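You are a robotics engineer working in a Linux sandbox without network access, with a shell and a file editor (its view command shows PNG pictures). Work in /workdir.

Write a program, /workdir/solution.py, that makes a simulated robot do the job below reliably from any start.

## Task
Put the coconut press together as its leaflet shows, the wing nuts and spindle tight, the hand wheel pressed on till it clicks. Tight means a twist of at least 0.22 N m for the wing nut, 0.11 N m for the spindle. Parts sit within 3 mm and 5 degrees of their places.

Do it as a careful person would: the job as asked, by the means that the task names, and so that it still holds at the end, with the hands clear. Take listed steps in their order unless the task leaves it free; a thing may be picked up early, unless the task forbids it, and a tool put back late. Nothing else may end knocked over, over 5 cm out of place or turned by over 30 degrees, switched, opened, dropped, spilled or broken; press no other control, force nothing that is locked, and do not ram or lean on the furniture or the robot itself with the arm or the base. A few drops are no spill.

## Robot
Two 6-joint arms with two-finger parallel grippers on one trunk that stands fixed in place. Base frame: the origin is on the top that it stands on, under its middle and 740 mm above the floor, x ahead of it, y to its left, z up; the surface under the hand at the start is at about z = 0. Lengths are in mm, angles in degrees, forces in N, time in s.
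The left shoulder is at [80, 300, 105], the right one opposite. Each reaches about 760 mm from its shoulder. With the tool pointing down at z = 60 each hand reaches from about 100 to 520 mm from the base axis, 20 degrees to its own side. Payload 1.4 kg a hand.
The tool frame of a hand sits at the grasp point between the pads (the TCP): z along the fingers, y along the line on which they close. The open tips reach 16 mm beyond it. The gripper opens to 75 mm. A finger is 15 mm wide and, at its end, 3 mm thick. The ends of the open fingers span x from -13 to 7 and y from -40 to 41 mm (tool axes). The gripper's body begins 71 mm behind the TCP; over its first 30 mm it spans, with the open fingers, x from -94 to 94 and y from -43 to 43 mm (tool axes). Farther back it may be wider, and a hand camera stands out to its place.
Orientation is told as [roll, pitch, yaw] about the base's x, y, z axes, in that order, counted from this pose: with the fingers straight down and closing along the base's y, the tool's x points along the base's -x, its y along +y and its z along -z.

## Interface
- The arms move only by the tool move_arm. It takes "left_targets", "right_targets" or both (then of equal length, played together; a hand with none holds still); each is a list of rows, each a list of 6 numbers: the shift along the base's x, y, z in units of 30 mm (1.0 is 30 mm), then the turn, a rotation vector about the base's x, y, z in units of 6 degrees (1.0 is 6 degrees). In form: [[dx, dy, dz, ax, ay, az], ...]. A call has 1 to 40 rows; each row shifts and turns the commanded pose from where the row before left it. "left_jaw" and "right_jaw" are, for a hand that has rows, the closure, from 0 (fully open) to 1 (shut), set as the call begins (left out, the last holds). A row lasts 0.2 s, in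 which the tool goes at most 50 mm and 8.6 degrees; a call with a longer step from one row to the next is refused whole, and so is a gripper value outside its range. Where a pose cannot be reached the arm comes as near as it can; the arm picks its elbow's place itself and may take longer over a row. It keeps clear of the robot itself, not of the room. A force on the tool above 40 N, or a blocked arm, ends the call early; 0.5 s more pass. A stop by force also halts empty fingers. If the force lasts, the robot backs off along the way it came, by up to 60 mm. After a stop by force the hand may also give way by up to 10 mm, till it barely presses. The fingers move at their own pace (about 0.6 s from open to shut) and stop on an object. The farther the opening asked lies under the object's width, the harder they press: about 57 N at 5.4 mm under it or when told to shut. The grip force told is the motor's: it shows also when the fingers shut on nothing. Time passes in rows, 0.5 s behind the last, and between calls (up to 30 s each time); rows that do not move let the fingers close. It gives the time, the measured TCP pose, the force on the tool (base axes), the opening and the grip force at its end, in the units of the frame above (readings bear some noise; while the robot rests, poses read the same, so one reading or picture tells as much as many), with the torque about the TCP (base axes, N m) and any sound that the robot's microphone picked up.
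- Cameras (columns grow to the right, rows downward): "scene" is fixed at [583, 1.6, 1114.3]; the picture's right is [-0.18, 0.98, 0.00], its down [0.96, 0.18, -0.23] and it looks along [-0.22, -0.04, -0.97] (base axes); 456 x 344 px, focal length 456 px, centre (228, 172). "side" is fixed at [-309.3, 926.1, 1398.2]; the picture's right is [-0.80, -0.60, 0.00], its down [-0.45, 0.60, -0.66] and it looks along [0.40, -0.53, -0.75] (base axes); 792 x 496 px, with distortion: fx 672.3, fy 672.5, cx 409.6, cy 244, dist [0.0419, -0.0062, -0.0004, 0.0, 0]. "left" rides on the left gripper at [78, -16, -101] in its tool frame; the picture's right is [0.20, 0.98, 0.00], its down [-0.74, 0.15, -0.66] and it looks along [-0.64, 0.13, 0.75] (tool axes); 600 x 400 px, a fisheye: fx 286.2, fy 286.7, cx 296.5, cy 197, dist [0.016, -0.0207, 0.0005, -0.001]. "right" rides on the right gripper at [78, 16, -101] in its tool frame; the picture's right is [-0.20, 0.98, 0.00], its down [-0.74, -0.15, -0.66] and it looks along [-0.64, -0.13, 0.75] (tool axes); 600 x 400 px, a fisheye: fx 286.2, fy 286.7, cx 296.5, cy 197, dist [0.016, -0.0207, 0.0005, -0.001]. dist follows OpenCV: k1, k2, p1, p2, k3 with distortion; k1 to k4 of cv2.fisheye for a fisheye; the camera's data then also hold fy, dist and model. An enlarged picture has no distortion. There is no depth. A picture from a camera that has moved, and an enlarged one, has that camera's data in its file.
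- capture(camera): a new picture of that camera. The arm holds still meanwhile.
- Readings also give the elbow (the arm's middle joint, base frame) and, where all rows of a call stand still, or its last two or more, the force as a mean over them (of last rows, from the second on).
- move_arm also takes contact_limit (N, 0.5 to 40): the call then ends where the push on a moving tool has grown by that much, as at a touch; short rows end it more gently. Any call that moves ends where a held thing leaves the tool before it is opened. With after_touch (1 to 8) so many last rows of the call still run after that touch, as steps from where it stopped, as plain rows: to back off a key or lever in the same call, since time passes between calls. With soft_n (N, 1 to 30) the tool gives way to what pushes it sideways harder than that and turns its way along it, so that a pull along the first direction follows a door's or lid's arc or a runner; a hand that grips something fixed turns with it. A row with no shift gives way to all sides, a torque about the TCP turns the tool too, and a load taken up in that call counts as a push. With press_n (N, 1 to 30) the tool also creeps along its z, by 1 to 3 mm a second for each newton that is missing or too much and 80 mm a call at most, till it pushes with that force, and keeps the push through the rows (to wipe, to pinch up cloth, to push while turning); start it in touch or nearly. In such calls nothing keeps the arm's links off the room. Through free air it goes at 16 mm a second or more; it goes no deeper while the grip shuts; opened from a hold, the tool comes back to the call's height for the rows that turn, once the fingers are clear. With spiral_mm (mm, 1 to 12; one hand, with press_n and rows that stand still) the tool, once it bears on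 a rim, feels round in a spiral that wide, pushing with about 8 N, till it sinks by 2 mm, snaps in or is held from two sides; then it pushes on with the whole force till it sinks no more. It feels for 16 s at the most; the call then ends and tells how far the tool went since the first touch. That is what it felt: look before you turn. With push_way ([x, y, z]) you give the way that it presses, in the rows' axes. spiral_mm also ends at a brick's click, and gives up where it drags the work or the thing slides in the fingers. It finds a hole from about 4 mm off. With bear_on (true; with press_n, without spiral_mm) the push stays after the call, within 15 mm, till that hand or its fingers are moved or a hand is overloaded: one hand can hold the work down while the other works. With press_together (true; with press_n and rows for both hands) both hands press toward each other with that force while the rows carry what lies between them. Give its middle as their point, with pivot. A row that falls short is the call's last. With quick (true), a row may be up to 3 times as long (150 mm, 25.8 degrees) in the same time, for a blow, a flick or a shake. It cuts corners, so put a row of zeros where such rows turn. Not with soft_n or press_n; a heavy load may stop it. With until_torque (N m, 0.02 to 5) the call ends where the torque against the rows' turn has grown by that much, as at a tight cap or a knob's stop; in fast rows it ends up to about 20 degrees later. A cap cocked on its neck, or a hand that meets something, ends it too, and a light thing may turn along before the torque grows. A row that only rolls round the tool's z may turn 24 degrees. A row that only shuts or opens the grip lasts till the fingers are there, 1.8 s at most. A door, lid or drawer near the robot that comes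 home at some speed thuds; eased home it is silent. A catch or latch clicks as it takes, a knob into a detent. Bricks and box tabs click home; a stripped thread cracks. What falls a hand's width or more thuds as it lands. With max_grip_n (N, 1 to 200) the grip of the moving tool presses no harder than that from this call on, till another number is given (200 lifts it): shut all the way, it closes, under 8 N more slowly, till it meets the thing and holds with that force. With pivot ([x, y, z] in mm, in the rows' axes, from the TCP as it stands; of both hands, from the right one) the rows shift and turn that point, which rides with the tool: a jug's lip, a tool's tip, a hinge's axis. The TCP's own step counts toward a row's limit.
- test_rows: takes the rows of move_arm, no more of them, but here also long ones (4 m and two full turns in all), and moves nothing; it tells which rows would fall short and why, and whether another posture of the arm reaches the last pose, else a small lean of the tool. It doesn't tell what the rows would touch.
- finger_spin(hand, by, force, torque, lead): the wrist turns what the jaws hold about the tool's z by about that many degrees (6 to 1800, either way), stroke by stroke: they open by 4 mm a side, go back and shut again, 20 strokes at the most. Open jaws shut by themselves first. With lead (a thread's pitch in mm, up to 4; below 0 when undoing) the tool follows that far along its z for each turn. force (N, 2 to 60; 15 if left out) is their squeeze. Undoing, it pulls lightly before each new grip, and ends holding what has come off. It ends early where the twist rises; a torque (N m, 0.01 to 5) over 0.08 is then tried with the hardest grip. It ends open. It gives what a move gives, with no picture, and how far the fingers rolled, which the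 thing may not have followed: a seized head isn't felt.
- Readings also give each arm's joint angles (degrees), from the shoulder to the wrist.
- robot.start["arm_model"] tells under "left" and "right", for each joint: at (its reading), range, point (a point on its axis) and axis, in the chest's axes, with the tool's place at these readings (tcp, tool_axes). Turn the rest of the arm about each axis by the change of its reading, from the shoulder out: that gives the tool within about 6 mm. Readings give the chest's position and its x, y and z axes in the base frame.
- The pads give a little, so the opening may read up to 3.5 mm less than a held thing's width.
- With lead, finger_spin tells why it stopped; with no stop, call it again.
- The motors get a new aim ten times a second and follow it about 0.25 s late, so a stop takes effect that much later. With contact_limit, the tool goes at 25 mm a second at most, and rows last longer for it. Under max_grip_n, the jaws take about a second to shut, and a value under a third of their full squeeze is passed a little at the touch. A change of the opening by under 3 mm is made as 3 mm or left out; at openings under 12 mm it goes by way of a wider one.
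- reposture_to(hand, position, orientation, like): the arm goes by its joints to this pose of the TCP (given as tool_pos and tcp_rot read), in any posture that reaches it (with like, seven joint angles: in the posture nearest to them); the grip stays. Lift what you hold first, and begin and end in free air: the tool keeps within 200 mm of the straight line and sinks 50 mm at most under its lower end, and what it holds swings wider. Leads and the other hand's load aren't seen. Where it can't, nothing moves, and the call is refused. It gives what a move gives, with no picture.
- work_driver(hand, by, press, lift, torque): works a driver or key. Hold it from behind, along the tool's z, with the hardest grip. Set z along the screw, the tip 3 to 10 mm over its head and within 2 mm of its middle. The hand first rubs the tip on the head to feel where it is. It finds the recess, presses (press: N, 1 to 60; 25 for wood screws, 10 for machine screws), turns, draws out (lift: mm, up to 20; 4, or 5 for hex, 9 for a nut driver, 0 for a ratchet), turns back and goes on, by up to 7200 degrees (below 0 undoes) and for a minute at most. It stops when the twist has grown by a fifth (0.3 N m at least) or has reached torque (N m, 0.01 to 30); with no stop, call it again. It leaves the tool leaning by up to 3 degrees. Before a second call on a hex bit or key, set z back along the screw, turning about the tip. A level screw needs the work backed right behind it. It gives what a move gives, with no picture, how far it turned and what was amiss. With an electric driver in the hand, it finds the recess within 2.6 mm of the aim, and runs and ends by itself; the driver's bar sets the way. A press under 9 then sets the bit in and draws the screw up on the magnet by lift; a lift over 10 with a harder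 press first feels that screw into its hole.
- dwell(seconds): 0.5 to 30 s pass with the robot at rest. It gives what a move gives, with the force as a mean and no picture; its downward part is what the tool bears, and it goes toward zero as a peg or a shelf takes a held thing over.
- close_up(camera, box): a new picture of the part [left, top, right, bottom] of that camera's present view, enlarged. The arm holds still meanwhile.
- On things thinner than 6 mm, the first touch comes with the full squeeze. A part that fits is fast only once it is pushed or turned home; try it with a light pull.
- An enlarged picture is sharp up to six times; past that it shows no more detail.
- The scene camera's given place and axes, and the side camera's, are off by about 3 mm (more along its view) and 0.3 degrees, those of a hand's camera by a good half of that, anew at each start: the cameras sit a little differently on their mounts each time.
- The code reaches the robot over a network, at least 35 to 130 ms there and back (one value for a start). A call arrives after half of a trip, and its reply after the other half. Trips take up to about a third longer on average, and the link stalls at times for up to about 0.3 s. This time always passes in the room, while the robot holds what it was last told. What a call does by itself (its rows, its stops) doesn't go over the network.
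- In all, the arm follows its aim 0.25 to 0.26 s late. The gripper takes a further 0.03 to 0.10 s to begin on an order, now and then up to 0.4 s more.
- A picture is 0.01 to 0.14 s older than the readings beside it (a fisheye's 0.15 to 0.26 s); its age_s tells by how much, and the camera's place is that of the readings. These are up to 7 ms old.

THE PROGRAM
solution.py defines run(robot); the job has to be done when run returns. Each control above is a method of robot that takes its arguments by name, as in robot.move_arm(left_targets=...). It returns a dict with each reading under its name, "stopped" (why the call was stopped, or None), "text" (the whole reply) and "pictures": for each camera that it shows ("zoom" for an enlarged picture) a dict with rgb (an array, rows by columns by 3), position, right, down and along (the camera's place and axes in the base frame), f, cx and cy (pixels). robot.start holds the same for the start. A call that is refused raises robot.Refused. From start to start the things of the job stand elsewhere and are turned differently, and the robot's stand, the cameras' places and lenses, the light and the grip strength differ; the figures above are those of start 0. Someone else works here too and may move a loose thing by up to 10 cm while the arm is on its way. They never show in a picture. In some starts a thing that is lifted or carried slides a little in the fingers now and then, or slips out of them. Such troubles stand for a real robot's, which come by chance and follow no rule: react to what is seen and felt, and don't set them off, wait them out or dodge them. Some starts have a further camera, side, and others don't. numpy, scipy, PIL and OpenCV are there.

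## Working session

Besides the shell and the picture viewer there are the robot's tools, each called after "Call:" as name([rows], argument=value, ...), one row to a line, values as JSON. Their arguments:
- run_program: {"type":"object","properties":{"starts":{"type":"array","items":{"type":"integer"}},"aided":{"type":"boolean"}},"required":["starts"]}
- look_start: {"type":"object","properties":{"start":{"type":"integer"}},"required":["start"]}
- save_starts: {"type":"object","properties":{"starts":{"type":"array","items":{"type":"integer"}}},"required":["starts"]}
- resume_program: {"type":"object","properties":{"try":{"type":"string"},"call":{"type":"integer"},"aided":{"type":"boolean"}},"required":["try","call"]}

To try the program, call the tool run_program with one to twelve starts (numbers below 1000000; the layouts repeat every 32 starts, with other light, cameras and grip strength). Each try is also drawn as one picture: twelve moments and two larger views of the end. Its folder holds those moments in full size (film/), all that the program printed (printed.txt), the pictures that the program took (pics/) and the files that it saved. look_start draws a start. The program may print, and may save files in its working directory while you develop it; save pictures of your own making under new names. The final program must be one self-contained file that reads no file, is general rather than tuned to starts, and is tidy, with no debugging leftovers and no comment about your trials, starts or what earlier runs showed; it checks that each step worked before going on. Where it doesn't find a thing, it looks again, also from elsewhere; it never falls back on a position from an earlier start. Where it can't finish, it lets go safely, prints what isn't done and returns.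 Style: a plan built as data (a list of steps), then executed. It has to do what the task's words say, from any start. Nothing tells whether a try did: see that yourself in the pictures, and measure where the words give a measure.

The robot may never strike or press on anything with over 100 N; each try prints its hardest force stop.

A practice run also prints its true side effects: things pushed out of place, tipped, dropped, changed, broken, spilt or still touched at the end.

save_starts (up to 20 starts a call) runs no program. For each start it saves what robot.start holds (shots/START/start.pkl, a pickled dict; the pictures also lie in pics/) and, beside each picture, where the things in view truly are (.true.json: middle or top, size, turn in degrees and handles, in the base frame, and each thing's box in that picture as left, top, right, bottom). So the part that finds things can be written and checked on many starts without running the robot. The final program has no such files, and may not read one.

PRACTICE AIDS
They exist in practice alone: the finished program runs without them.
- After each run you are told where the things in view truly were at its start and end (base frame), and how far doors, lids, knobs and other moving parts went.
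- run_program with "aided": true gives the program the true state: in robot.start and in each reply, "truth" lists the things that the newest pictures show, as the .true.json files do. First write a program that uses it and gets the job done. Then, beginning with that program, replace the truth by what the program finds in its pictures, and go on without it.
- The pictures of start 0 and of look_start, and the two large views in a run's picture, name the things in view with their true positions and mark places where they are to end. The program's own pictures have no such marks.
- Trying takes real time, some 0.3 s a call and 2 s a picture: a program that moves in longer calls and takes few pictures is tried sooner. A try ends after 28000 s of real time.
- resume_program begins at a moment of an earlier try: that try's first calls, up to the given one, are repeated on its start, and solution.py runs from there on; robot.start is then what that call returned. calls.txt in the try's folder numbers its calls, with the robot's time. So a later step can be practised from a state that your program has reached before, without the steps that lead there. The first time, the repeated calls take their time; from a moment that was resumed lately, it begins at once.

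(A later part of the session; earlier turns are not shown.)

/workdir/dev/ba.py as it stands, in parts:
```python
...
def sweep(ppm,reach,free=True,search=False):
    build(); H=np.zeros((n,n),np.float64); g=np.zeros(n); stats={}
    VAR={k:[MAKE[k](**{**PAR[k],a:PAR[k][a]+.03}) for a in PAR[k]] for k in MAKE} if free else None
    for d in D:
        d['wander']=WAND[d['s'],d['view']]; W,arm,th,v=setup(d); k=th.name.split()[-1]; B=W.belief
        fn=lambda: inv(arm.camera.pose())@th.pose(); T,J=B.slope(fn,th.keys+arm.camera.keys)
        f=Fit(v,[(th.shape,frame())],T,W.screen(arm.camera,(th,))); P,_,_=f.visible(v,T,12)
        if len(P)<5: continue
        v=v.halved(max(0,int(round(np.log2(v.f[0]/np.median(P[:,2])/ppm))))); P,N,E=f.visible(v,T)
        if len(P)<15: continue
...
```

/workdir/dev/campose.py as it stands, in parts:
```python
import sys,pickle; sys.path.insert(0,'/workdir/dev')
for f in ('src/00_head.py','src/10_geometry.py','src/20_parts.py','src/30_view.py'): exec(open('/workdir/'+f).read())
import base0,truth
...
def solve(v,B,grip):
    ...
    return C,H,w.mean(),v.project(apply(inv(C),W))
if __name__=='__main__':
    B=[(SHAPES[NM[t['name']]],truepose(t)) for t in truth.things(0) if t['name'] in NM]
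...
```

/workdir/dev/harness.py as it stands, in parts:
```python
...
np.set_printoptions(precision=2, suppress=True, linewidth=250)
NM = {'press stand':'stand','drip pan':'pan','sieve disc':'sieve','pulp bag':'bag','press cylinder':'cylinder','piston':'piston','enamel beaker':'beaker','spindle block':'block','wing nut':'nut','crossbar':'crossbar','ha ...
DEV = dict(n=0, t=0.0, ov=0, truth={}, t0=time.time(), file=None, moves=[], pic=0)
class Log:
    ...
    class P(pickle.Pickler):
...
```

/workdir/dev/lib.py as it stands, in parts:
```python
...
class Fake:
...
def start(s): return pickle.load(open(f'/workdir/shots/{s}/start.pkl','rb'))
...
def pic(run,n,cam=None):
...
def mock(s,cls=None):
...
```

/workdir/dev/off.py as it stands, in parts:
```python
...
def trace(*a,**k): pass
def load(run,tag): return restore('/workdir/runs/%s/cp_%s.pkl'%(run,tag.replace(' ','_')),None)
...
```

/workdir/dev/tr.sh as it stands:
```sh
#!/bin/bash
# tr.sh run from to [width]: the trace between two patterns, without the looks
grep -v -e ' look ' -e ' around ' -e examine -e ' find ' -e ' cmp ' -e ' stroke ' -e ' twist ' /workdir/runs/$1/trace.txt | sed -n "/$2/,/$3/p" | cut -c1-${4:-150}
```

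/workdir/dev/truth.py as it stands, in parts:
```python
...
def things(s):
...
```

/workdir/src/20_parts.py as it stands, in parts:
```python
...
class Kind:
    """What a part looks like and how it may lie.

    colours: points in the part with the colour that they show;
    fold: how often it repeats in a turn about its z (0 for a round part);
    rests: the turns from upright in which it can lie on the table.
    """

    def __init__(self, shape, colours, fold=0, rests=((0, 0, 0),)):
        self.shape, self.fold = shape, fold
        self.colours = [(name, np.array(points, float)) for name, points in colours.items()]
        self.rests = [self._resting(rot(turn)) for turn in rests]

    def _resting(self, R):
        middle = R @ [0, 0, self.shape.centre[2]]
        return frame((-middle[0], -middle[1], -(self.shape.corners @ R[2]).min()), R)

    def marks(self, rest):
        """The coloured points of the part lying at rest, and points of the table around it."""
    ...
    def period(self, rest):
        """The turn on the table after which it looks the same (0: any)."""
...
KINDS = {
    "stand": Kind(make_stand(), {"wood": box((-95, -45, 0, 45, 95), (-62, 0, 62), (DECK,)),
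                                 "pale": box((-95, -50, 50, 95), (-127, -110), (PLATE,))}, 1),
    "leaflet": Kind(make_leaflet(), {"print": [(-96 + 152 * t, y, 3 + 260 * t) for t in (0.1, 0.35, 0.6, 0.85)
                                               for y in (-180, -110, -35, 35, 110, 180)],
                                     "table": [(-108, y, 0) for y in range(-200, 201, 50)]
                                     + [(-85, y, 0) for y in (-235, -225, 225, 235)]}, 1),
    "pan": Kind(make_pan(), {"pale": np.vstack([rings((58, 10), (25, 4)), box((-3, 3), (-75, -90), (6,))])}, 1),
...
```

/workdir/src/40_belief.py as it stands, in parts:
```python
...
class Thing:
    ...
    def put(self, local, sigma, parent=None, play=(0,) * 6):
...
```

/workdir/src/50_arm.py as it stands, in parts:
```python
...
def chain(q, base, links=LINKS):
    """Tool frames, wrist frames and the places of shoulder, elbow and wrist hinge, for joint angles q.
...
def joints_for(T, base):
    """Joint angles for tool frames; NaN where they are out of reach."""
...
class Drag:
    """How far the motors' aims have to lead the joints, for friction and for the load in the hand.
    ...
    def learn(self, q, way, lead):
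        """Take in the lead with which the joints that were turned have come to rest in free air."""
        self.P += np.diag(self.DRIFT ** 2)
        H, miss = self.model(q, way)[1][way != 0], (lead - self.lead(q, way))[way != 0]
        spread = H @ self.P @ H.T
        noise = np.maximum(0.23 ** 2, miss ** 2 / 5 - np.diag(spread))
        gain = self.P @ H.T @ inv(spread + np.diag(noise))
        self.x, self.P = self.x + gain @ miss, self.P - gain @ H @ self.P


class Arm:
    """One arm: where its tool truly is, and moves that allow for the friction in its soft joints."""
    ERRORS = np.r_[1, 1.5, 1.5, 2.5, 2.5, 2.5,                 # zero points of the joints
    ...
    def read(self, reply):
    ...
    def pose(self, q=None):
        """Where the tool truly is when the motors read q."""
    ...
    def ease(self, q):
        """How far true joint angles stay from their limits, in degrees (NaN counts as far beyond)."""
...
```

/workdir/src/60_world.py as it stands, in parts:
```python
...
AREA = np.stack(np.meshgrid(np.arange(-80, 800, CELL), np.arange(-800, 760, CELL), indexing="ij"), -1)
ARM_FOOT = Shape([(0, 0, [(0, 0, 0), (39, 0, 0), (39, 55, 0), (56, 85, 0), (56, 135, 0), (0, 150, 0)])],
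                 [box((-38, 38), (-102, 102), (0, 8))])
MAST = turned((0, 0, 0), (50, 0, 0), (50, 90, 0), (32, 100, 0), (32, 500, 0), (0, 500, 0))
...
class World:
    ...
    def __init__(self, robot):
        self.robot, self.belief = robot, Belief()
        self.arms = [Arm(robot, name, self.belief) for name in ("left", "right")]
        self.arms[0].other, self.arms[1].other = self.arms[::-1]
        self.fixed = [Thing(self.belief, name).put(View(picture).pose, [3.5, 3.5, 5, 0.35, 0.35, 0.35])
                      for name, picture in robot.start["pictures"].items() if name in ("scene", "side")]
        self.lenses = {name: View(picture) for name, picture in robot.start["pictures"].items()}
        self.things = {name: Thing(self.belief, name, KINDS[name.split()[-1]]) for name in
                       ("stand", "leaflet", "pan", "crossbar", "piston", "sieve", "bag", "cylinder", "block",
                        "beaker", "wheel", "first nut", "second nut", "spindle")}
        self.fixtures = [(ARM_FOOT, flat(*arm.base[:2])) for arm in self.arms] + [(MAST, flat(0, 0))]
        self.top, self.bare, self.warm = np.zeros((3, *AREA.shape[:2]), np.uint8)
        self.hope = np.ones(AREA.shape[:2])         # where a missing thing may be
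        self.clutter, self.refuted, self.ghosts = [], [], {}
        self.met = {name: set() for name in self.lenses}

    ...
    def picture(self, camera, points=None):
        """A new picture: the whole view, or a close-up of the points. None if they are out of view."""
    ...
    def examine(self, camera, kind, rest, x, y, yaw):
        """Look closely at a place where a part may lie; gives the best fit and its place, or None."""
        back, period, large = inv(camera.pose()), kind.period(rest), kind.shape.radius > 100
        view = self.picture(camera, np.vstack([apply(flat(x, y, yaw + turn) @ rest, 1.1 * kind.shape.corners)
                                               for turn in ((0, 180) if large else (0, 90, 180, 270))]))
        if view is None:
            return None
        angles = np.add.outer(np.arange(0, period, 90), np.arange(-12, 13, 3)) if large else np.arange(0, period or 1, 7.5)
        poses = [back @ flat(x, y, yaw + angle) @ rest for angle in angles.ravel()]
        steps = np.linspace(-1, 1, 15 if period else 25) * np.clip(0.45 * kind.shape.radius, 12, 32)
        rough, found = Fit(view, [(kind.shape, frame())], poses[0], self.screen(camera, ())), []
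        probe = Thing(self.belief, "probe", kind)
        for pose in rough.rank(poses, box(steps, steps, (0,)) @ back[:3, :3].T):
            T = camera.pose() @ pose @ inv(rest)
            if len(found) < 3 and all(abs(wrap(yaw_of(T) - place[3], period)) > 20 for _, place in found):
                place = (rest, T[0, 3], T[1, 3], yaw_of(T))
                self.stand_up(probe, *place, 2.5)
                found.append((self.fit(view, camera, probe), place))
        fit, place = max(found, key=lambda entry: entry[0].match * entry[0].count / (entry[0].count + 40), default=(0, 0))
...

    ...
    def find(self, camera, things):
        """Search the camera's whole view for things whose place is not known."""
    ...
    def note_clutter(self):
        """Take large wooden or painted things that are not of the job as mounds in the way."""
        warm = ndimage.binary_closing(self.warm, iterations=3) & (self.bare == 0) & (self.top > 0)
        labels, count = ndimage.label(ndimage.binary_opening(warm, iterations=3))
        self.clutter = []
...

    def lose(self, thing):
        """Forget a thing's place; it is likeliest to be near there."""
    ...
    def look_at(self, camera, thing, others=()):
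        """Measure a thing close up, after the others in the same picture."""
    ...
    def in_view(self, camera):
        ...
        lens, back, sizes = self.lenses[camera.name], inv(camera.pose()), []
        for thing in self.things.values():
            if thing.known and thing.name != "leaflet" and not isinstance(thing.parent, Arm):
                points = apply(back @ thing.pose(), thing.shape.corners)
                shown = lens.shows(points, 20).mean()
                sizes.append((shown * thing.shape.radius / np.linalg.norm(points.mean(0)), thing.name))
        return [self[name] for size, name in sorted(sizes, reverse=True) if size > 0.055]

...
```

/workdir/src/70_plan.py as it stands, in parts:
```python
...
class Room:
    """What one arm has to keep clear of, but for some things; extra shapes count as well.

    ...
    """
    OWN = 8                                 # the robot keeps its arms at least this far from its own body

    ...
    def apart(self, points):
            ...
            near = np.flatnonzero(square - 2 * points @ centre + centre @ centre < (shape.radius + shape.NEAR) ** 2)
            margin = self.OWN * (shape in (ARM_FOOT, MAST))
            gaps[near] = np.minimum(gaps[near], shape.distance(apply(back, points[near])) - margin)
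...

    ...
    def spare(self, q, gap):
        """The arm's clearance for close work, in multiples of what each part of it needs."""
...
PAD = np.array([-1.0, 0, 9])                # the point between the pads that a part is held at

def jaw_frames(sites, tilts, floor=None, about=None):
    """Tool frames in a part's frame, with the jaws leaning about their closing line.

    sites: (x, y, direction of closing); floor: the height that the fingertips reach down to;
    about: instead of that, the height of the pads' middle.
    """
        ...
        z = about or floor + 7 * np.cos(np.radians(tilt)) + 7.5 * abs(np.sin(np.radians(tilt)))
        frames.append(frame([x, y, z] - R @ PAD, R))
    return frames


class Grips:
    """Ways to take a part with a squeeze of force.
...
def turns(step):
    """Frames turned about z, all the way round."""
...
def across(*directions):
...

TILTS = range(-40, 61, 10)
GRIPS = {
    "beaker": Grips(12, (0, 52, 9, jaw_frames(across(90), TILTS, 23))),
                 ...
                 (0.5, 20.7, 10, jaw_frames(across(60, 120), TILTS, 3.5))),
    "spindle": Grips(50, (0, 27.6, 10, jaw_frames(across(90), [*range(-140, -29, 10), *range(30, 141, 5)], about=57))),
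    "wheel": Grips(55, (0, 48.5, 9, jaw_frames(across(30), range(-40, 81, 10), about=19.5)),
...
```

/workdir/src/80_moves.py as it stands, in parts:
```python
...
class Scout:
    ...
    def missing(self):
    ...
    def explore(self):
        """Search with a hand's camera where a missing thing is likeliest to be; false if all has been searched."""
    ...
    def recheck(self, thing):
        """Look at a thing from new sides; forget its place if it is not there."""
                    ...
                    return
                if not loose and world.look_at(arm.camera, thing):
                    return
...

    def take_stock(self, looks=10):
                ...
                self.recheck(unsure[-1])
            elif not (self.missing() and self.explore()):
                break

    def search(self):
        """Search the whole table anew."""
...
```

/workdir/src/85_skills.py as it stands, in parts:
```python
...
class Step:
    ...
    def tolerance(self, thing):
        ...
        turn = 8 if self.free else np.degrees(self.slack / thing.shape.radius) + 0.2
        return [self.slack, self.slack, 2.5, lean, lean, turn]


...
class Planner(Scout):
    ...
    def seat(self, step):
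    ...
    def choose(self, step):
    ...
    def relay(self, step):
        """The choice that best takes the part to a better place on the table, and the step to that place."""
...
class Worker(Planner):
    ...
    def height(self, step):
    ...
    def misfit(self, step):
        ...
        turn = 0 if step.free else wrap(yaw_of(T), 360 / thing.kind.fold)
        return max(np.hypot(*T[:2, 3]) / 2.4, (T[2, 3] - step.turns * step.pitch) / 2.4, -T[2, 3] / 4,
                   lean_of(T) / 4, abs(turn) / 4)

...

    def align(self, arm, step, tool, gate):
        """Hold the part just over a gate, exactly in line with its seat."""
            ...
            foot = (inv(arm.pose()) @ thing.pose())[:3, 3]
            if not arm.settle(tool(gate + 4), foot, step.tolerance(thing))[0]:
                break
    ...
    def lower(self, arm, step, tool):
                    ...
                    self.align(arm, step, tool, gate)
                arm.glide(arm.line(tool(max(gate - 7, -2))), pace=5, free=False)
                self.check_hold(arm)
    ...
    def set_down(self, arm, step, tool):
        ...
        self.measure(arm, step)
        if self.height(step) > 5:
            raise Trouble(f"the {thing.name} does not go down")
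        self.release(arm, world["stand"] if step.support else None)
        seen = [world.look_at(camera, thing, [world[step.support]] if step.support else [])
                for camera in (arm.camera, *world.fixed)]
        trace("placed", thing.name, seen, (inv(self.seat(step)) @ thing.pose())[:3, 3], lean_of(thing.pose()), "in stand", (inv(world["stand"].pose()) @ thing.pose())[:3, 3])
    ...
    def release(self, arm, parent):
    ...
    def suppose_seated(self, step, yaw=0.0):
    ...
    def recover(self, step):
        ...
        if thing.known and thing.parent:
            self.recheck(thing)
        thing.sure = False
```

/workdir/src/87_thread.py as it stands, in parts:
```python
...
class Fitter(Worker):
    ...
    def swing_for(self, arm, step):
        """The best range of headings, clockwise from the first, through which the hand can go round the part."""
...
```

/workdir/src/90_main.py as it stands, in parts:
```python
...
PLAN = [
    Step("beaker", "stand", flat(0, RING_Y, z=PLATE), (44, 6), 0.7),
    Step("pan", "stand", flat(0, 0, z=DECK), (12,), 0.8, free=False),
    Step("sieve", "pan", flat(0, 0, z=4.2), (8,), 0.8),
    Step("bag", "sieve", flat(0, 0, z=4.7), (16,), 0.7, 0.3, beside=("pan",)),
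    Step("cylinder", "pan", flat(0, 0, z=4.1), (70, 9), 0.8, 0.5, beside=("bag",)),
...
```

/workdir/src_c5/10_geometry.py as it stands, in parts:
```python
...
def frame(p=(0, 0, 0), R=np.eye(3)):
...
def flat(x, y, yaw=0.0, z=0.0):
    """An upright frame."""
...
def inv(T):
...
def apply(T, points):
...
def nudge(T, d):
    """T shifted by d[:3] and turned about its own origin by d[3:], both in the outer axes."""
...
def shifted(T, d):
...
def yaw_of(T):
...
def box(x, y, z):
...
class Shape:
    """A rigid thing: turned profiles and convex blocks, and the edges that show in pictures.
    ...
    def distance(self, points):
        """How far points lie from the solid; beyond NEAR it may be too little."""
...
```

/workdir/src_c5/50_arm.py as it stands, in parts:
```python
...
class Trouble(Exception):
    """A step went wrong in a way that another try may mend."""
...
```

```bash
cd /workdir && cat > dev/sub.py <<'E'
def sub(f,a,b,n=1):
    f='/workdir/src/'+f if '/' not in f else f
    s=open(f).read(); assert s.count(a)>=1,(f,a); open(f,'w').write(s.replace(a,b,n))
E
python3 - <<'E'
exec(open('/workdir/dev/sub.py').read())
# A own body
sub('60_world.py','''ARM_FOOT = Shape([(0, 0, [(0, 0, 0), (39, 0, 0), (39, 55, 0), (56, 85, 0), (56, 135, 0), (0, 150, 0)])],
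                 [box((-38, 38), (-102, 102), (0, 8))])''','''ARM_FOOT = Shape([(0, 0, [(0, 0, 0), (55, 0, 0), (55, 55, 0), (51, 85, 0), (51, 135, 0), (0, 150, 0)])],
                 [np.vstack([box((-34, 34), (-101, 101), (0, 46)), box((-24, 24), (-91, 91), (55,))])])''')
sub('70_plan.py',"OWN = 8                                 # the robot keeps its arms at least this far from its own body","OWN = 10                                # the robot keeps its hands at least this far from the arms' feet")
sub('70_plan.py',"self.OWN * (shape in (ARM_FOOT, MAST))","self.OWN * (shape is ARM_FOOT)")
# B resync
sub('50_arm.py','''        spread = H @ self.P @ H.T
        noise =''','''        surprise = miss @ np.linalg.solve(H @ self.P @ H.T + 0.23 ** 2 * np.eye(len(miss)), miss)
        trace("drag", surprise, miss, self.arm.force) if surprise > 25 else None
        if surprise > 45 and np.linalg.norm(self.arm.force) < 10:      # the robot has bent the path round itself
            self.P[12:18, 12:18] += np.diag(np.repeat([7, 2.5], 3) ** 2)
        spread = H @ self.P @ H.T
        noise =''')
sub('50_arm.py','''        self.x, self.P = self.x + gain @ miss, self.P - gain @ H @ self.P
''','''        self.x, self.P = self.x + gain @ miss, self.P - gain @ H @ self.P
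        aim = joints_for(nudge(chain(self.arm.aim, self.arm.base)[0], -self.x[12:18]), self.arm.base)
        if not np.isnan(aim).any():
            self.arm.aim, self.x[12:18] = aim, 0
''')
# C final alignment
sub('85_skills.py','''    def align(self, arm, step, tool, gate):''','''    def align(self, arm, step, tool, gate, fine=1.0):''')
sub('85_skills.py',"foot, step.tolerance(thing))[0]:","foot, fine * step.tolerance(thing))[0]:")
sub('85_skills.py',"return [self.slack, self.slack, 2.5, lean, lean, turn]","return np.array([self.slack, self.slack, 2.5, lean, lean, turn])")
sub('85_skills.py','''            raise Trouble(f"the {thing.name} does not go down")
        self.release(arm, world["stand"]''','''            raise Trouble(f"the {thing.name} does not go down")
        if step.support and np.linalg.norm((thing.pose() - self.seat(step))[:2, 3]) > 1:
            self.align(arm, step, tool, -3, 0.7)
        self.release(arm, world["stand"]''')
sub('85_skills.py',"tool(max(gate - 7, -2))","tool(max(gate - 7 - 2 * attempt, -3))")
sub('85_skills.py',"np.hypot(*T[:2, 3]) / 2.4,","np.hypot(*T[:2, 3]) / 2.2,")
# H wheel
sub('87_thread.py','''        if self.height(step) > 5:
            raise Trouble(f"the {thing.name} does not go down")
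        rest = shifted(thing.pose(), -Z)
''','''        rest = shifted(thing.pose(), -self.height(step) * Z)
''')
# F
sub('85_skills.py','''            self.recheck(thing)
        thing.sure = False''','''            self.recheck(thing)
        if thing.known and thing.parent and self.height(step) < -5:
            self.world.lose(thing)
        thing.sure = False''')
sub('80_moves.py',"if not loose and world.look_at(arm.camera, thing):","if not loose and (world.look_at(arm.camera, thing) or 0) > 0.65:")
# D clutter
sub('60_world.py','''        warm = ndimage.binary_closing(self.warm, iterations=3) &''','''        for thing in self.things.values():
            if thing.known and thing.parent is None and thing.name != "leaflet":
                outside = thing.shape.distance(apply(inv(thing.pose()), np.insert(AREA, 2, 8, 2).reshape(-1, 3)))
                self.warm &= outside.reshape(self.warm.shape) > 16
        warm = ndimage.binary_closing(self.warm, iterations=3) &''')
sub('80_moves.py','''            elif not (self.missing() and self.explore()):
                break
''','''            elif not (self.missing() and self.explore()):
                break
        self.world.note_clutter()
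''')
# E leaflet
sub('20_parts.py','''for y in (-235, -225, 225, 235)]}, 1),''','''for y in (-235, -225, 225, 235)]}, 12),''')
sub('60_world.py','''        back, period, large = inv(camera.pose()), kind.period(rest), kind.shape.radius > 100
        view = self.picture(camera, np.vstack([apply(flat(x, y, yaw + turn) @ rest, 1.1 * kind.shape.corners)
                                               for turn in ((0, 180) if large else (0, 90, 180, 270))]))''','''        back, period, large = inv(camera.pose()), kind.period(rest), kind.shape.radius > 100
        reach = max(0.45 * kind.shape.radius, 12) if kind.shape.radius > 200 else np.clip(0.45 * kind.shape.radius, 12, 32)
        view = self.picture(camera, np.vstack([apply(flat(x, y, yaw + turn) @ rest, 1.1 * kind.shape.corners)
                                               + (reach - 32).clip(0) * np.array([0, side, 0]) for side in (-1, 1)
                                               for turn in ((0, 180) if large else (0, 90, 180, 270))]))''')
sub('60_world.py',"steps = np.linspace(-1, 1, 15 if period else 25) * np.clip(0.45 * kind.shape.radius, 12, 32)","steps = np.linspace(-reach, reach, max(15 if period else 25, int(reach / 2.5)))")
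# G grips
sub('70_plan.py','''    "spindle": Grips(50, (0, 27.6, 10, jaw_frames(across(90), [*range(-140, -29, 10), *range(30, 141, 5)], about=57))),''','''    "spindle": Grips(50, (0, 27.6, 10, jaw_frames(across(90), [*range(-140, -29, 10), *range(30, 141, 5)], about=57)),
                     (0.5, 27.6, 5, jaw_frames(across(90), LYING, about=57)),
                     *((0.7, 13.4, 5, jaw_frames(across(90), LYING, about=z)) for z in (8, 18, 30))),''')
sub('70_plan.py','''TILTS = range(-40, 61, 10)
''','''TILTS, LYING = range(-40, 61, 10), [*range(-135, -44, 15), *range(45, 136, 15)]
''')
E
sed -n '/^class Shape/,/def hides/p' src/10_geometry.py | grep -n -A22 'def distance'; python3 - <<'E'
exec(open('/workdir/dev/off.py').read())
print({k:round(v.shape.radius) for k,v in KINDS.items()})
E
```

```text
69:    def distance(self, points):
70-        """How far points lie from the solid; beyond NEAR it may be too little."""
71-        far = np.linalg.norm(points - points.clip(self.low, self.high), axis=1)
72-        near = far < self.NEAR
73-        p = points[near]
74-        found = [(p @ planes[:, :3].T + planes[:, 3]).max(1) for planes in self.planes]
75-        for (x, y, _), (floor, grid) in zip(self.lathes, self.sections):
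76-            r, z = np.hypot(p[:, 0] - x, p[:, 1] - y), p[:, 2] - floor
77-            found.append(grid[(2 * r + 0.5).astype(int).clip(0, grid.shape[0] - 1),
78-                              (2 * z + 0.5).astype(int).clip(0, grid.shape[1] - 1)])
79-        far[near] = np.maximum(far[near], np.min(found, axis=0))
80-        return far
81-
82-    def outline(self, eye):
83-        """Points, directions and edge numbers of the edges and silhouettes for this eye point."""
84-        sight = eye - self.points
85-        shown = (self.before * sight).sum(1) * (self.after * sight).sum(1) <= 0
86-        rows = [np.c_[self.points[shown], self.ways[shown], np.zeros((shown.sum(), 6)), self.edge[shown]]]
87-        for k, (x, y, r0, z0, r1, z1) in enumerate(self.cones):
88-            if z1 - z0 < 1.5:
89-                continue
90-            c = (r0 + (r1 - r0) / (z1 - z0) * (eye[2] - z0)) / (np.hypot(eye[0] - x, eye[1] - y) + 1e-9)
91-            for side in (0, 1) if abs(c) < 0.98 else ():
{'stand': 181, 'leaflet': 266, 'pan': 83, 'crossbar': 107, 'piston': 48, 'sieve': 44, 'bag': 50, 'cylinder': 64, 'block': 35, 'beaker': 33, 'wheel': 29, 'nut': 24, 'spindle': 38}
```

```bash
cd /workdir && python3 - <<'E'
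exec(open('/workdir/dev/sub.py').read())
sub('60_world.py','''        reach = max(0.45 * kind.shape.radius, 12) if kind.shape.radius > 200 else np.clip(0.45 * kind.shape.radius, 12, 32)
        view = self.picture(camera, np.vstack([apply(flat(x, y, yaw + turn) @ rest, 1.1 * kind.shape.corners)
                                               + (reach - 32).clip(0) * np.array([0, side, 0]) for side in (-1, 1)
                                               for turn in ((0, 180) if large else (0, 90, 180, 270))]))''','''        corners = np.vstack([apply(flat(x, y, yaw + turn) @ rest, 1.1 * kind.shape.corners)
                             for turn in ((0, 180) if large else (0, 90, 180, 270))])
        view = self.picture(camera, corners if kind.doubt < 100 else None)''')
sub('60_world.py',"np.linspace(-reach, reach, max(15 if period else 25, int(reach / 2.5)))","np.linspace(-kind.doubt, kind.doubt, max(15 if period else 25, int(kind.doubt / 2.5)))")
sub('20_parts.py','''    rests: the turns from upright in which it can lie on the table.
    """

    def __init__(self, shape, colours, fold=0, rests=((0, 0, 0),)):
        self.shape, self.fold = shape, fold
''','''    rests: the turns from upright in which it can lie on the table;
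    doubt: how far from where its colours show it has to be looked for.
    """

    def __init__(self, shape, colours, fold=0, rests=((0, 0, 0),), doubt=None):
        self.shape, self.fold, self.doubt = shape, fold, doubt or np.clip(0.45 * shape.radius, 12, 32)
''')
sub('20_parts.py',"(-235, -225, 225, 235)]}, 12),","(-235, -225, 225, 235)]},\n                    fold=12, doubt=120),                    # it faces the robot, so few turns need trying")
E
cat > /tmp/leaf.py <<'E'
exec(open('/workdir/dev/off.py').read())
LOG=[]
def trace(*a,**k):
    if a[0]=='examine': LOG.append('%.2f/%.2f'%(a[3] or 0,a[4] or 0))
import os
def starts():
    for s in range(32): yield s,start(s)
    for d in sorted(glob.glob('/workdir/runs/030_*')):
        s=int(d[-2:]); st=dict(start(s%32)); p=pic(os.path.basename(d),0,'scene') if glob.glob(d+'/pics/000_scene.png') else None
        if p: st['pictures']={**st['pictures'],'scene':p}; yield s,st
for s,st in starts():
    if (s%2)!=int(sys.argv[1]): continue
    W=World(Fake(st)); m=mock(s%32).world; W['stand'].put(m['stand'].local,[1]*6); LOG.clear(); t=time.time()
    W.find(W.fixed[0],[W['leaflet']]); L=W['leaflet']
    tr=[t_ for t_ in truth.things(s%32) if t_['name']=='press leaflet']
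    print(s,L.known and (L.pose()[:2,3].round(0),round(yaw_of(L.pose()),1)),tr and tr[0]['centre'][:2],LOG,'%.0fs'%(time.time()-t))
E
(python3 /tmp/leaf.py 0 > /tmp/l0 2>&1 & python3 /tmp/leaf.py 1 > /tmp/l1 2>&1; wait); cat /tmp/l0 /tmp/l1 | sort -n | sed 's/array//; s/np.float64//' | cut -c1-120
```

```text
0 (([643., -24.]), (0.0)) [] ['0.99/0.62'] 1s
1 (([ 587., -176.]), (0.4)) [] ['0.99/0.99', '0.97/0.99', '0.65/0.99'] 1s
2 (([594.,  21.]), (-0.3)) [] ['0.96/0.65', '0.95/0.64', '0.62/0.85'] 1s
3 (([642., -16.]), (0.3)) [] ['1.00/0.71', '0.76/0.60', '0.65/0.75'] 1s
4 (([588., -79.]), (-0.1)) [] ['1.00/1.00', '1.00/1.00', '1.00/1.00'] 1s
5 (([641.,  78.]), (-0.1)) [644.0, 75.0] ['1.00/0.62', '0.67/0.61'] 1s
6 (([585.,  75.]), (-0.1)) [594.0, 75.0] ['1.00/0.80', '0.80/0.69'] 1s
7 (([ 641., -221.]), (-0.0)) [] ['0.99/1.00', '0.99/1.00'] 1s
8 (([641., -29.]), (0.0)) [] ['1.00/1.00'] 1s
9 (([ 616., -184.]), (-4.0)) [] ['1.00/1.00'] 1s
10 (([ 642., -124.]), (0.1)) [] ['1.00/0.86', '0.60/0.81'] 1s
11 (([ 601., -288.]), (0.8)) [] ['1.00/1.00'] 1s
12 (([589.,  25.]), (-0.1)) [] ['1.00/0.94', '0.78/0.86'] 1s
13 (([540., -79.]), (0.1)) [] ['1.00/0.83', '0.57/0.92'] 1s
14 (([595.,  89.]), (-0.3)) [597.0, 92.0] ['1.00/0.99'] 1s
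15 (([592.,  31.]), (0.2)) [] ['1.00/0.71', '1.00/0.71'] 1s
16 (([637.,  72.]), (-0.1)) [644.0, 75.0] ['1.00/0.93', '0.75/0.83'] 1s
17 (([637.,  73.]), (0.2)) [644.0, 75.0] ['1.00/0.97', '1.00/0.96'] 1s
18 (([594., 128.]), (-0.1)) [594.0, 125.0] ['1.00/0.81'] 1s
19 (([640.,  75.]), (0.2)) [644.0, 75.0] ['0.99/0.96', '1.00/0.96'] 1s
20 (([599., -29.]), (-0.2)) [] ['0.99/1.00'] 1s
21 (([ 641., -127.]), (0.2)) [] ['0.95/1.00', '0.68/1.00'] 1s
22 (([538., -83.]), (0.3)) [] ['0.99/0.77', '1.00/0.77'] 1s
23 (([638., -11.]), (0.7)) [] ['1.00/1.00'] 1s
24 (([642., -76.]), (0.3)) [] ['1.00/1.00'] 1s
25 (([591., 123.]), (-0.0)) [594.0, 125.0] ['0.98/0.78', '0.66/0.80'] 1s
26 (([591.,  31.]), (-0.2)) [] ['0.99/0.98', '0.74/0.89'] 1s
27 (([632., -30.]), (-0.4)) [] ['1.00/1.00', '0.68/1.00'] 1s
28 (([550., -78.]), (-0.0)) [] ['0.99/0.75'] 1s
29 (([599., -41.]), (-0.1)) [] ['1.00/0.96'] 1s
30 (([641.,  82.]), (0.3)) [647.0, 84.0] ['0.99/0.86', '0.66/1.00'] 1s
31 (([590., 130.]), (-0.3)) [594.0, 125.0] ['1.00/0.79', '0.70/0.82'] 1s
44 (([586.,  27.]), (-0.2)) [] ['0.99/0.97', '0.73/1.00', '0.79/0.86'] 1s
45 (([543., -73.]), (-0.1)) [] ['0.99/0.80'] 1s
46 (([594.,  91.]), (0.2)) [597.0, 92.0] ['0.90/0.81', '0.88/0.80', '0.57/0.97'] 1s
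47 (([587.,  24.]), (0.0)) [] ['1.00/1.00', '0.71/0.73'] 1s
48 (([642.,  83.]), (0.1)) [644.0, 75.0] ['1.00/0.89', '1.00/0.91'] 1s
49 (([639.,  74.]), (0.0)) [644.0, 75.0] ['1.00/0.86'] 1s
50 (([590., 122.]), (0.1)) [594.0, 125.0] ['1.00/0.81', '0.60/1.00', '1.00/0.81'] 1s
51 (([638.,  79.]), (0.0)) [644.0, 75.0] ['1.00/0.85', '0.58/0.83'] 1s
52 (([589., -27.]), (0.2)) [] ['0.96/0.70', '0.96/0.70'] 1s
53 (([ 637., -123.]), (-0.8)) [] ['0.96/0.99', '0.68/0.99'] 1s
54 (([542., -81.]), (-0.0)) [] ['0.94/0.81', '0.92/0.82', '0.63/0.99'] 1s
55 (([636., -13.]), (0.3)) [] ['1.00/1.00', '1.00/1.00', '0.46/0.79'] 1s
```

```bash
cd /workdir && cat > dev/planall.py <<'E'
# planall.py half run...: plan every step offline from the 'begun' checkpoints; prints merits (direct, or relay>onward)
exec(open('/workdir/dev/off.py').read())
import os
def world_of(run):
    w=load(run,'begun'); W=w.world; s=int(run.split('start')[1]); w.__class__=Job
    for a in w.arms: a.barred=[]; a.heard=''; a.opening=75
    if run<'031':
        F=World(Fake(start(s%32))); F['stand'].put(W['stand'].pose(),[1]*6); F.find(F.fixed[0],[F['leaflet']]); W['leaflet'].put(F['leaflet'].pose(),[1]*6); W.note_clutter()
    return w
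def plan(w,only=None):
    W=w.world; out=[]
    for st in PLAN:
        th=W[st.part]
        if not th.known: out.append(st.part[:3]+':?')
        elif not only or st.part in only:
            c=w.choose(st); txt='%.1f'%c.merit
            if c.merit<=1.6:
                f,rel=w.relay(st); txt+='/r%.1f'%f.merit
                if f.merit>0: th.put(rel.offset,[1]*6); txt+='>%.1f'%w.choose(st).merit
            if c.merit<2.2: out.append(st.part[:3]+':'+txt)
        w.suppose_seated(st)
        if st.pitch and (not only or st.part in only):
            m=max(w.swing_for(a,st).merit for a in w.arms)
            if m<1.3: out.append('swing:%.1f'%m)
            th.put(st.offset,[1]*6,W[st.support])
    return ' '.join(out)
if __name__=='__main__':
    runs=sorted(os.path.basename(os.path.dirname(f)) for r in sys.argv[2].split(',') for f in glob.glob('/workdir/runs/%s*/cp_begun.pkl'%r))
    for run in runs[int(sys.argv[1])::2]:
        t=time.time()
        try: print(run,int(run.split('start')[1])%32,plan(world_of(run),sys.argv[3:]),'%.0fs'%(time.time()-t),flush=True)
        except Exception as e: print(run,'ERR',traceback.format_exc()[-300:])
E
cat > dev/planall.sh <<'E'
#!/bin/bash
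export OMP_NUM_THREADS=1 OPENBLAS_NUM_THREADS=1
cd /workdir; python3 dev/planall.py 0 "$@" > /tmp/p0 2>&1 & python3 dev/planall.py 1 "$@" > /tmp/p1 2>&1; wait; cat /tmp/p0 /tmp/p1 | sort
E
chmod +x dev/planall.sh; time dev/planall.sh 028,030
```

```text
    ^^^^^^^^^
    ^^^^^^^^^
    ^^^^^^^^^
    ^^^^^^^^^
    ^^^^^^^^^
    ^^^^^^^^^
    ^^^^^^^^^
    ^^^^^^^^^
    ^^^^^^^^^
    ^^^^^^^^^
    ^^^^^^^^^
    self.warm &= outside.reshape(self.warm.shape) > 16
    self.warm &= outside.reshape(self.warm.shape) > 16
    self.warm &= outside.reshape(self.warm.shape) > 16
    self.warm &= outside.reshape(self.warm.shape) > 16
    self.warm &= outside.reshape(self.warm.shape) > 16
    self.warm &= outside.reshape(self.warm.shape) > 16
    self.warm &= outside.reshape(self.warm.shape) > 16
    self.warm &= outside.reshape(self.warm.shape) > 16
    self.warm &= outside.reshape(self.warm.shape) > 16
    self.warm &= outside.reshape(self.warm.shape) > 16
    self.warm &= outside.reshape(self.warm.shape) > 16
  File "/workdir/src/60_world.py", line 227, in note_clutter
  File "/workdir/src/60_world.py", line 227, in note_clutter
  File "/workdir/src/60_world.py", line 227, in note_clutter
  File "/workdir/src/60_world.py", line 227, in note_clutter
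  File "/workdir/src/60_world.py", line 227, in note_clutter
  File "/workdir/src/60_world.py", line 227, in note_clutter
  File "/workdir/src/60_world.py", line 227, in note_clutter
  File "/workdir/src/60_world.py", line 227, in note_clutter
  File "/workdir/src/60_world.py", line 227, in note_clutter
  File "/workdir/src/60_world.py", line 227, in note_clutter
  File "/workdir/src/60_world.py", line 227, in note_clutter
028_start32 ERR                                                                                                   ~~~~~~~~~~~~~~^^
028_start33 ERR                                                                                                   ~~~~~~~~~~~~~~^^
028_start34 ERR                                                                                                   ~~~~~~~~~~~~~~^^
028_start35 ERR                                                                                                   ~~~~~~~~~~~~~~^^
028_start36 ERR                                                                                                   ~~~~~~~~~~~~~~^^
028_start37 ERR                                                                                                   ~~~~~~~~~~~~~~^^
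028_start38 ERR                                                                                                   ~~~~~~~~~~~~~~^^
028_start39 ERR                                                                                                   ~~~~~~~~~~~~~~^^
028_start40 ERR                                                                                                   ~~~~~~~~~~~~~~^^
028_start41 ERR                                                                                                   ~~~~~~~~~~~~~~^^
028_start42 ERR                                                                                                   ~~~~~~~~~~~~~~^^
030_start44 12 whe:0.0/r2.8>3.1 4s
030_start45 13 spi:2.0 3s
030_start46 14 pan:0.0/r3.2>3.2 sec:0.0/r3.1>3.2 whe:0.0/r1.5>3.1 5s
030_start47 15  3s
030_start48 16 fir:0.0/r2.9>3.2 spi:0.0/r0.0 whe:2.1 4s
030_start49 17 pan:1.9 sec:0.0/r3.1>3.1 spi:0.0/r2.5>3.0 4s
030_start50 18 sec:0.0/r3.1>3.2 spi:1.9 whe:2.0 3s
030_start51 19 bea:2.0 sec:0.0/r3.1>3.2 4s
030_start52 20 spi:1.6/r3.0>3.1 3s
030_start53 21 spi:1.1/r1.6>3.1 3s
030_start54 22 fir:0.0/r2.3>3.0 spi:0.0/r3.0>3.1 whe:1.4/r2.9>3.1 6s
030_start55 23 bea:? cro:? spi:? 2s
AttributeError: 'World' object has no attribute 'warm'
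AttributeError: 'World' object has no attribute 'warm'
AttributeError: 'World' object has no attribute 'warm'
AttributeError: 'World' object has no attribute 'warm'
AttributeError: 'World' object has no attribute 'warm'
AttributeError: 'World' object has no attribute 'warm'
AttributeError: 'World' object has no attribute 'warm'
AttributeError: 'World' object has no attribute 'warm'
AttributeError: 'World' object has no attribute 'warm'
AttributeError: 'World' object has no attribute 'warm'
AttributeError: 'World' object has no attribute 'warm'
real	0m32.499s
user	0m52.957s
sys	0m1.250s
```

```bash
cd /workdir && cat > /tmp/a.py <<'E'
exec(open('/workdir/dev/off.py').read())
w=load('030_start48','spindle'); W=w.world; th=W['spindle']; arm=w.arms[1]
for a in w.arms: a.barred=[]
B=W['block'].pose()[:3,3]
for z in (0,8,18,30,45,57,63,70,74): p=apply(th.pose(),np.array([0,0,z])); print(z,round(np.linalg.norm((p-B)[:2])-31.8,1),p[2].round(1),end=' | ')
print()
room=Room(W,arm,(th,),[(th.shape,th.pose())],True)
for about,width in ((6,13.4),(8,13.4),(18,13.4),(57,27.6),(72,9.9),(74,9.9)):
  for play in (3.5,5):
    G=np.array(jaw_frames(across(90),range(-150,151,10),about=about)); tools=th.pose()@turns(5)[:,None]@G
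    ok=(tools[...,2,2]<-0.3); q=joints_for(tools[ok],arm.base); e=arm.ease(q)>3
    sp=room.spare(q[e],width+2*play); lv=np.abs(tools[ok][e][:,2,1])
    print(about,play,'level %.2f'%sp[lv<.14].max(),'rolled %.2f (%.2f)'%(sp.max(),lv[sp.argmax()]))
E
python3 /tmp/a.py; grep -n 'look right spindle\|look right block\|around right block' runs/030_start48/trace.txt | tail -3 | cut -c1-140
```

```text
0 27.3 6.1 | 8 22.9 7.3 | 18 18.7 8.7 | 30 15.9 10.4 | 45 16.4 12.6 | 57 20.0 14.3 | 63 22.7 15.2 | 70 26.5 16.2 | 74 28.8 16.8 | 
6 3.5 level -0.13 rolled -0.13 (0.00)
6 5 level -0.13 rolled -0.13 (0.00)
8 3.5 level 0.05 rolled 0.05 (0.00)
8 5 level 0.05 rolled 0.05 (0.00)
18 3.5 level 0.60 rolled 0.60 (0.00)
18 5 level 0.47 rolled 0.47 (0.00)
57 3.5 level -1.03 rolled -0.51 (0.34)
57 5 level -1.13 rolled -1.13 (0.00)
72 3.5 level 0.31 rolled 0.31 (0.00)
72 5 level 0.31 rolled 0.31 (0.00)
74 3.5 level 1.54 rolled 1.54 (0.00)
74 5 level 1.56 rolled 1.56 (0.00)
1215:879 1378 look right spindle 0.64 267 [0.45 -0.12 -0.36 0.24 -0.00 -0.08] 8.74 ov0763
1219:882 1381 around right block 0.99 1.00 106 [-0.41 -0.07 0.12 0.00 -0.02 -0.02] ov0766
1222:883 1381 look right spindle 0.61 268 [0.07 -0.12 -0.03 0.06 -0.13 -0.16] 2.98 ov0769
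```

```bash
cd /workdir && python3 - <<'E'
exec(open('/workdir/dev/sub.py').read())
sub('70_plan.py','def jaw_frames(sites, tilts, floor=None, about=None):','def jaw_frames(sites, tilts, floor=None, about=None, back=0.0):')
sub('70_plan.py',"    about: instead of that, the height of the pads' middle.","    about: instead of that, the height of the pads' middle; back: how far the hand stays back from there.")
sub('70_plan.py',"frame([x, y, z] - R @ PAD, R)","frame([x, y, z] - R @ (PAD + back * Z), R)")
sub('70_plan.py',"*((0.7, 13.4, 5, jaw_frames(across(90), LYING, about=z)) for z in (8, 18, 30))),","*((0.7, 13.4, 5, jaw_frames(across(90), LYING, about=z, back=4 - z / 10)) for z in (9, 20, 32))),")
sub('70_plan.py',"[*range(-135, -44, 15), *range(45, 136, 15)]","[*range(-142, -37, 15), *range(38, 143, 15)]")
E
dev/planall.sh 030_start48,030_start53,030_start52 spindle; dev/mk.sh dev/t_plan.py
rm -rf runs/01[0-9]_*/pics runs/02[0-8]_*/pics
```

```text
030_start48 16 spi:0.0/r1.5>3.1 2s
030_start52 20 spi:1.6/r3.0>3.1 2s
030_start53 21 spi:1.2/r2.1>3.0 2s
```

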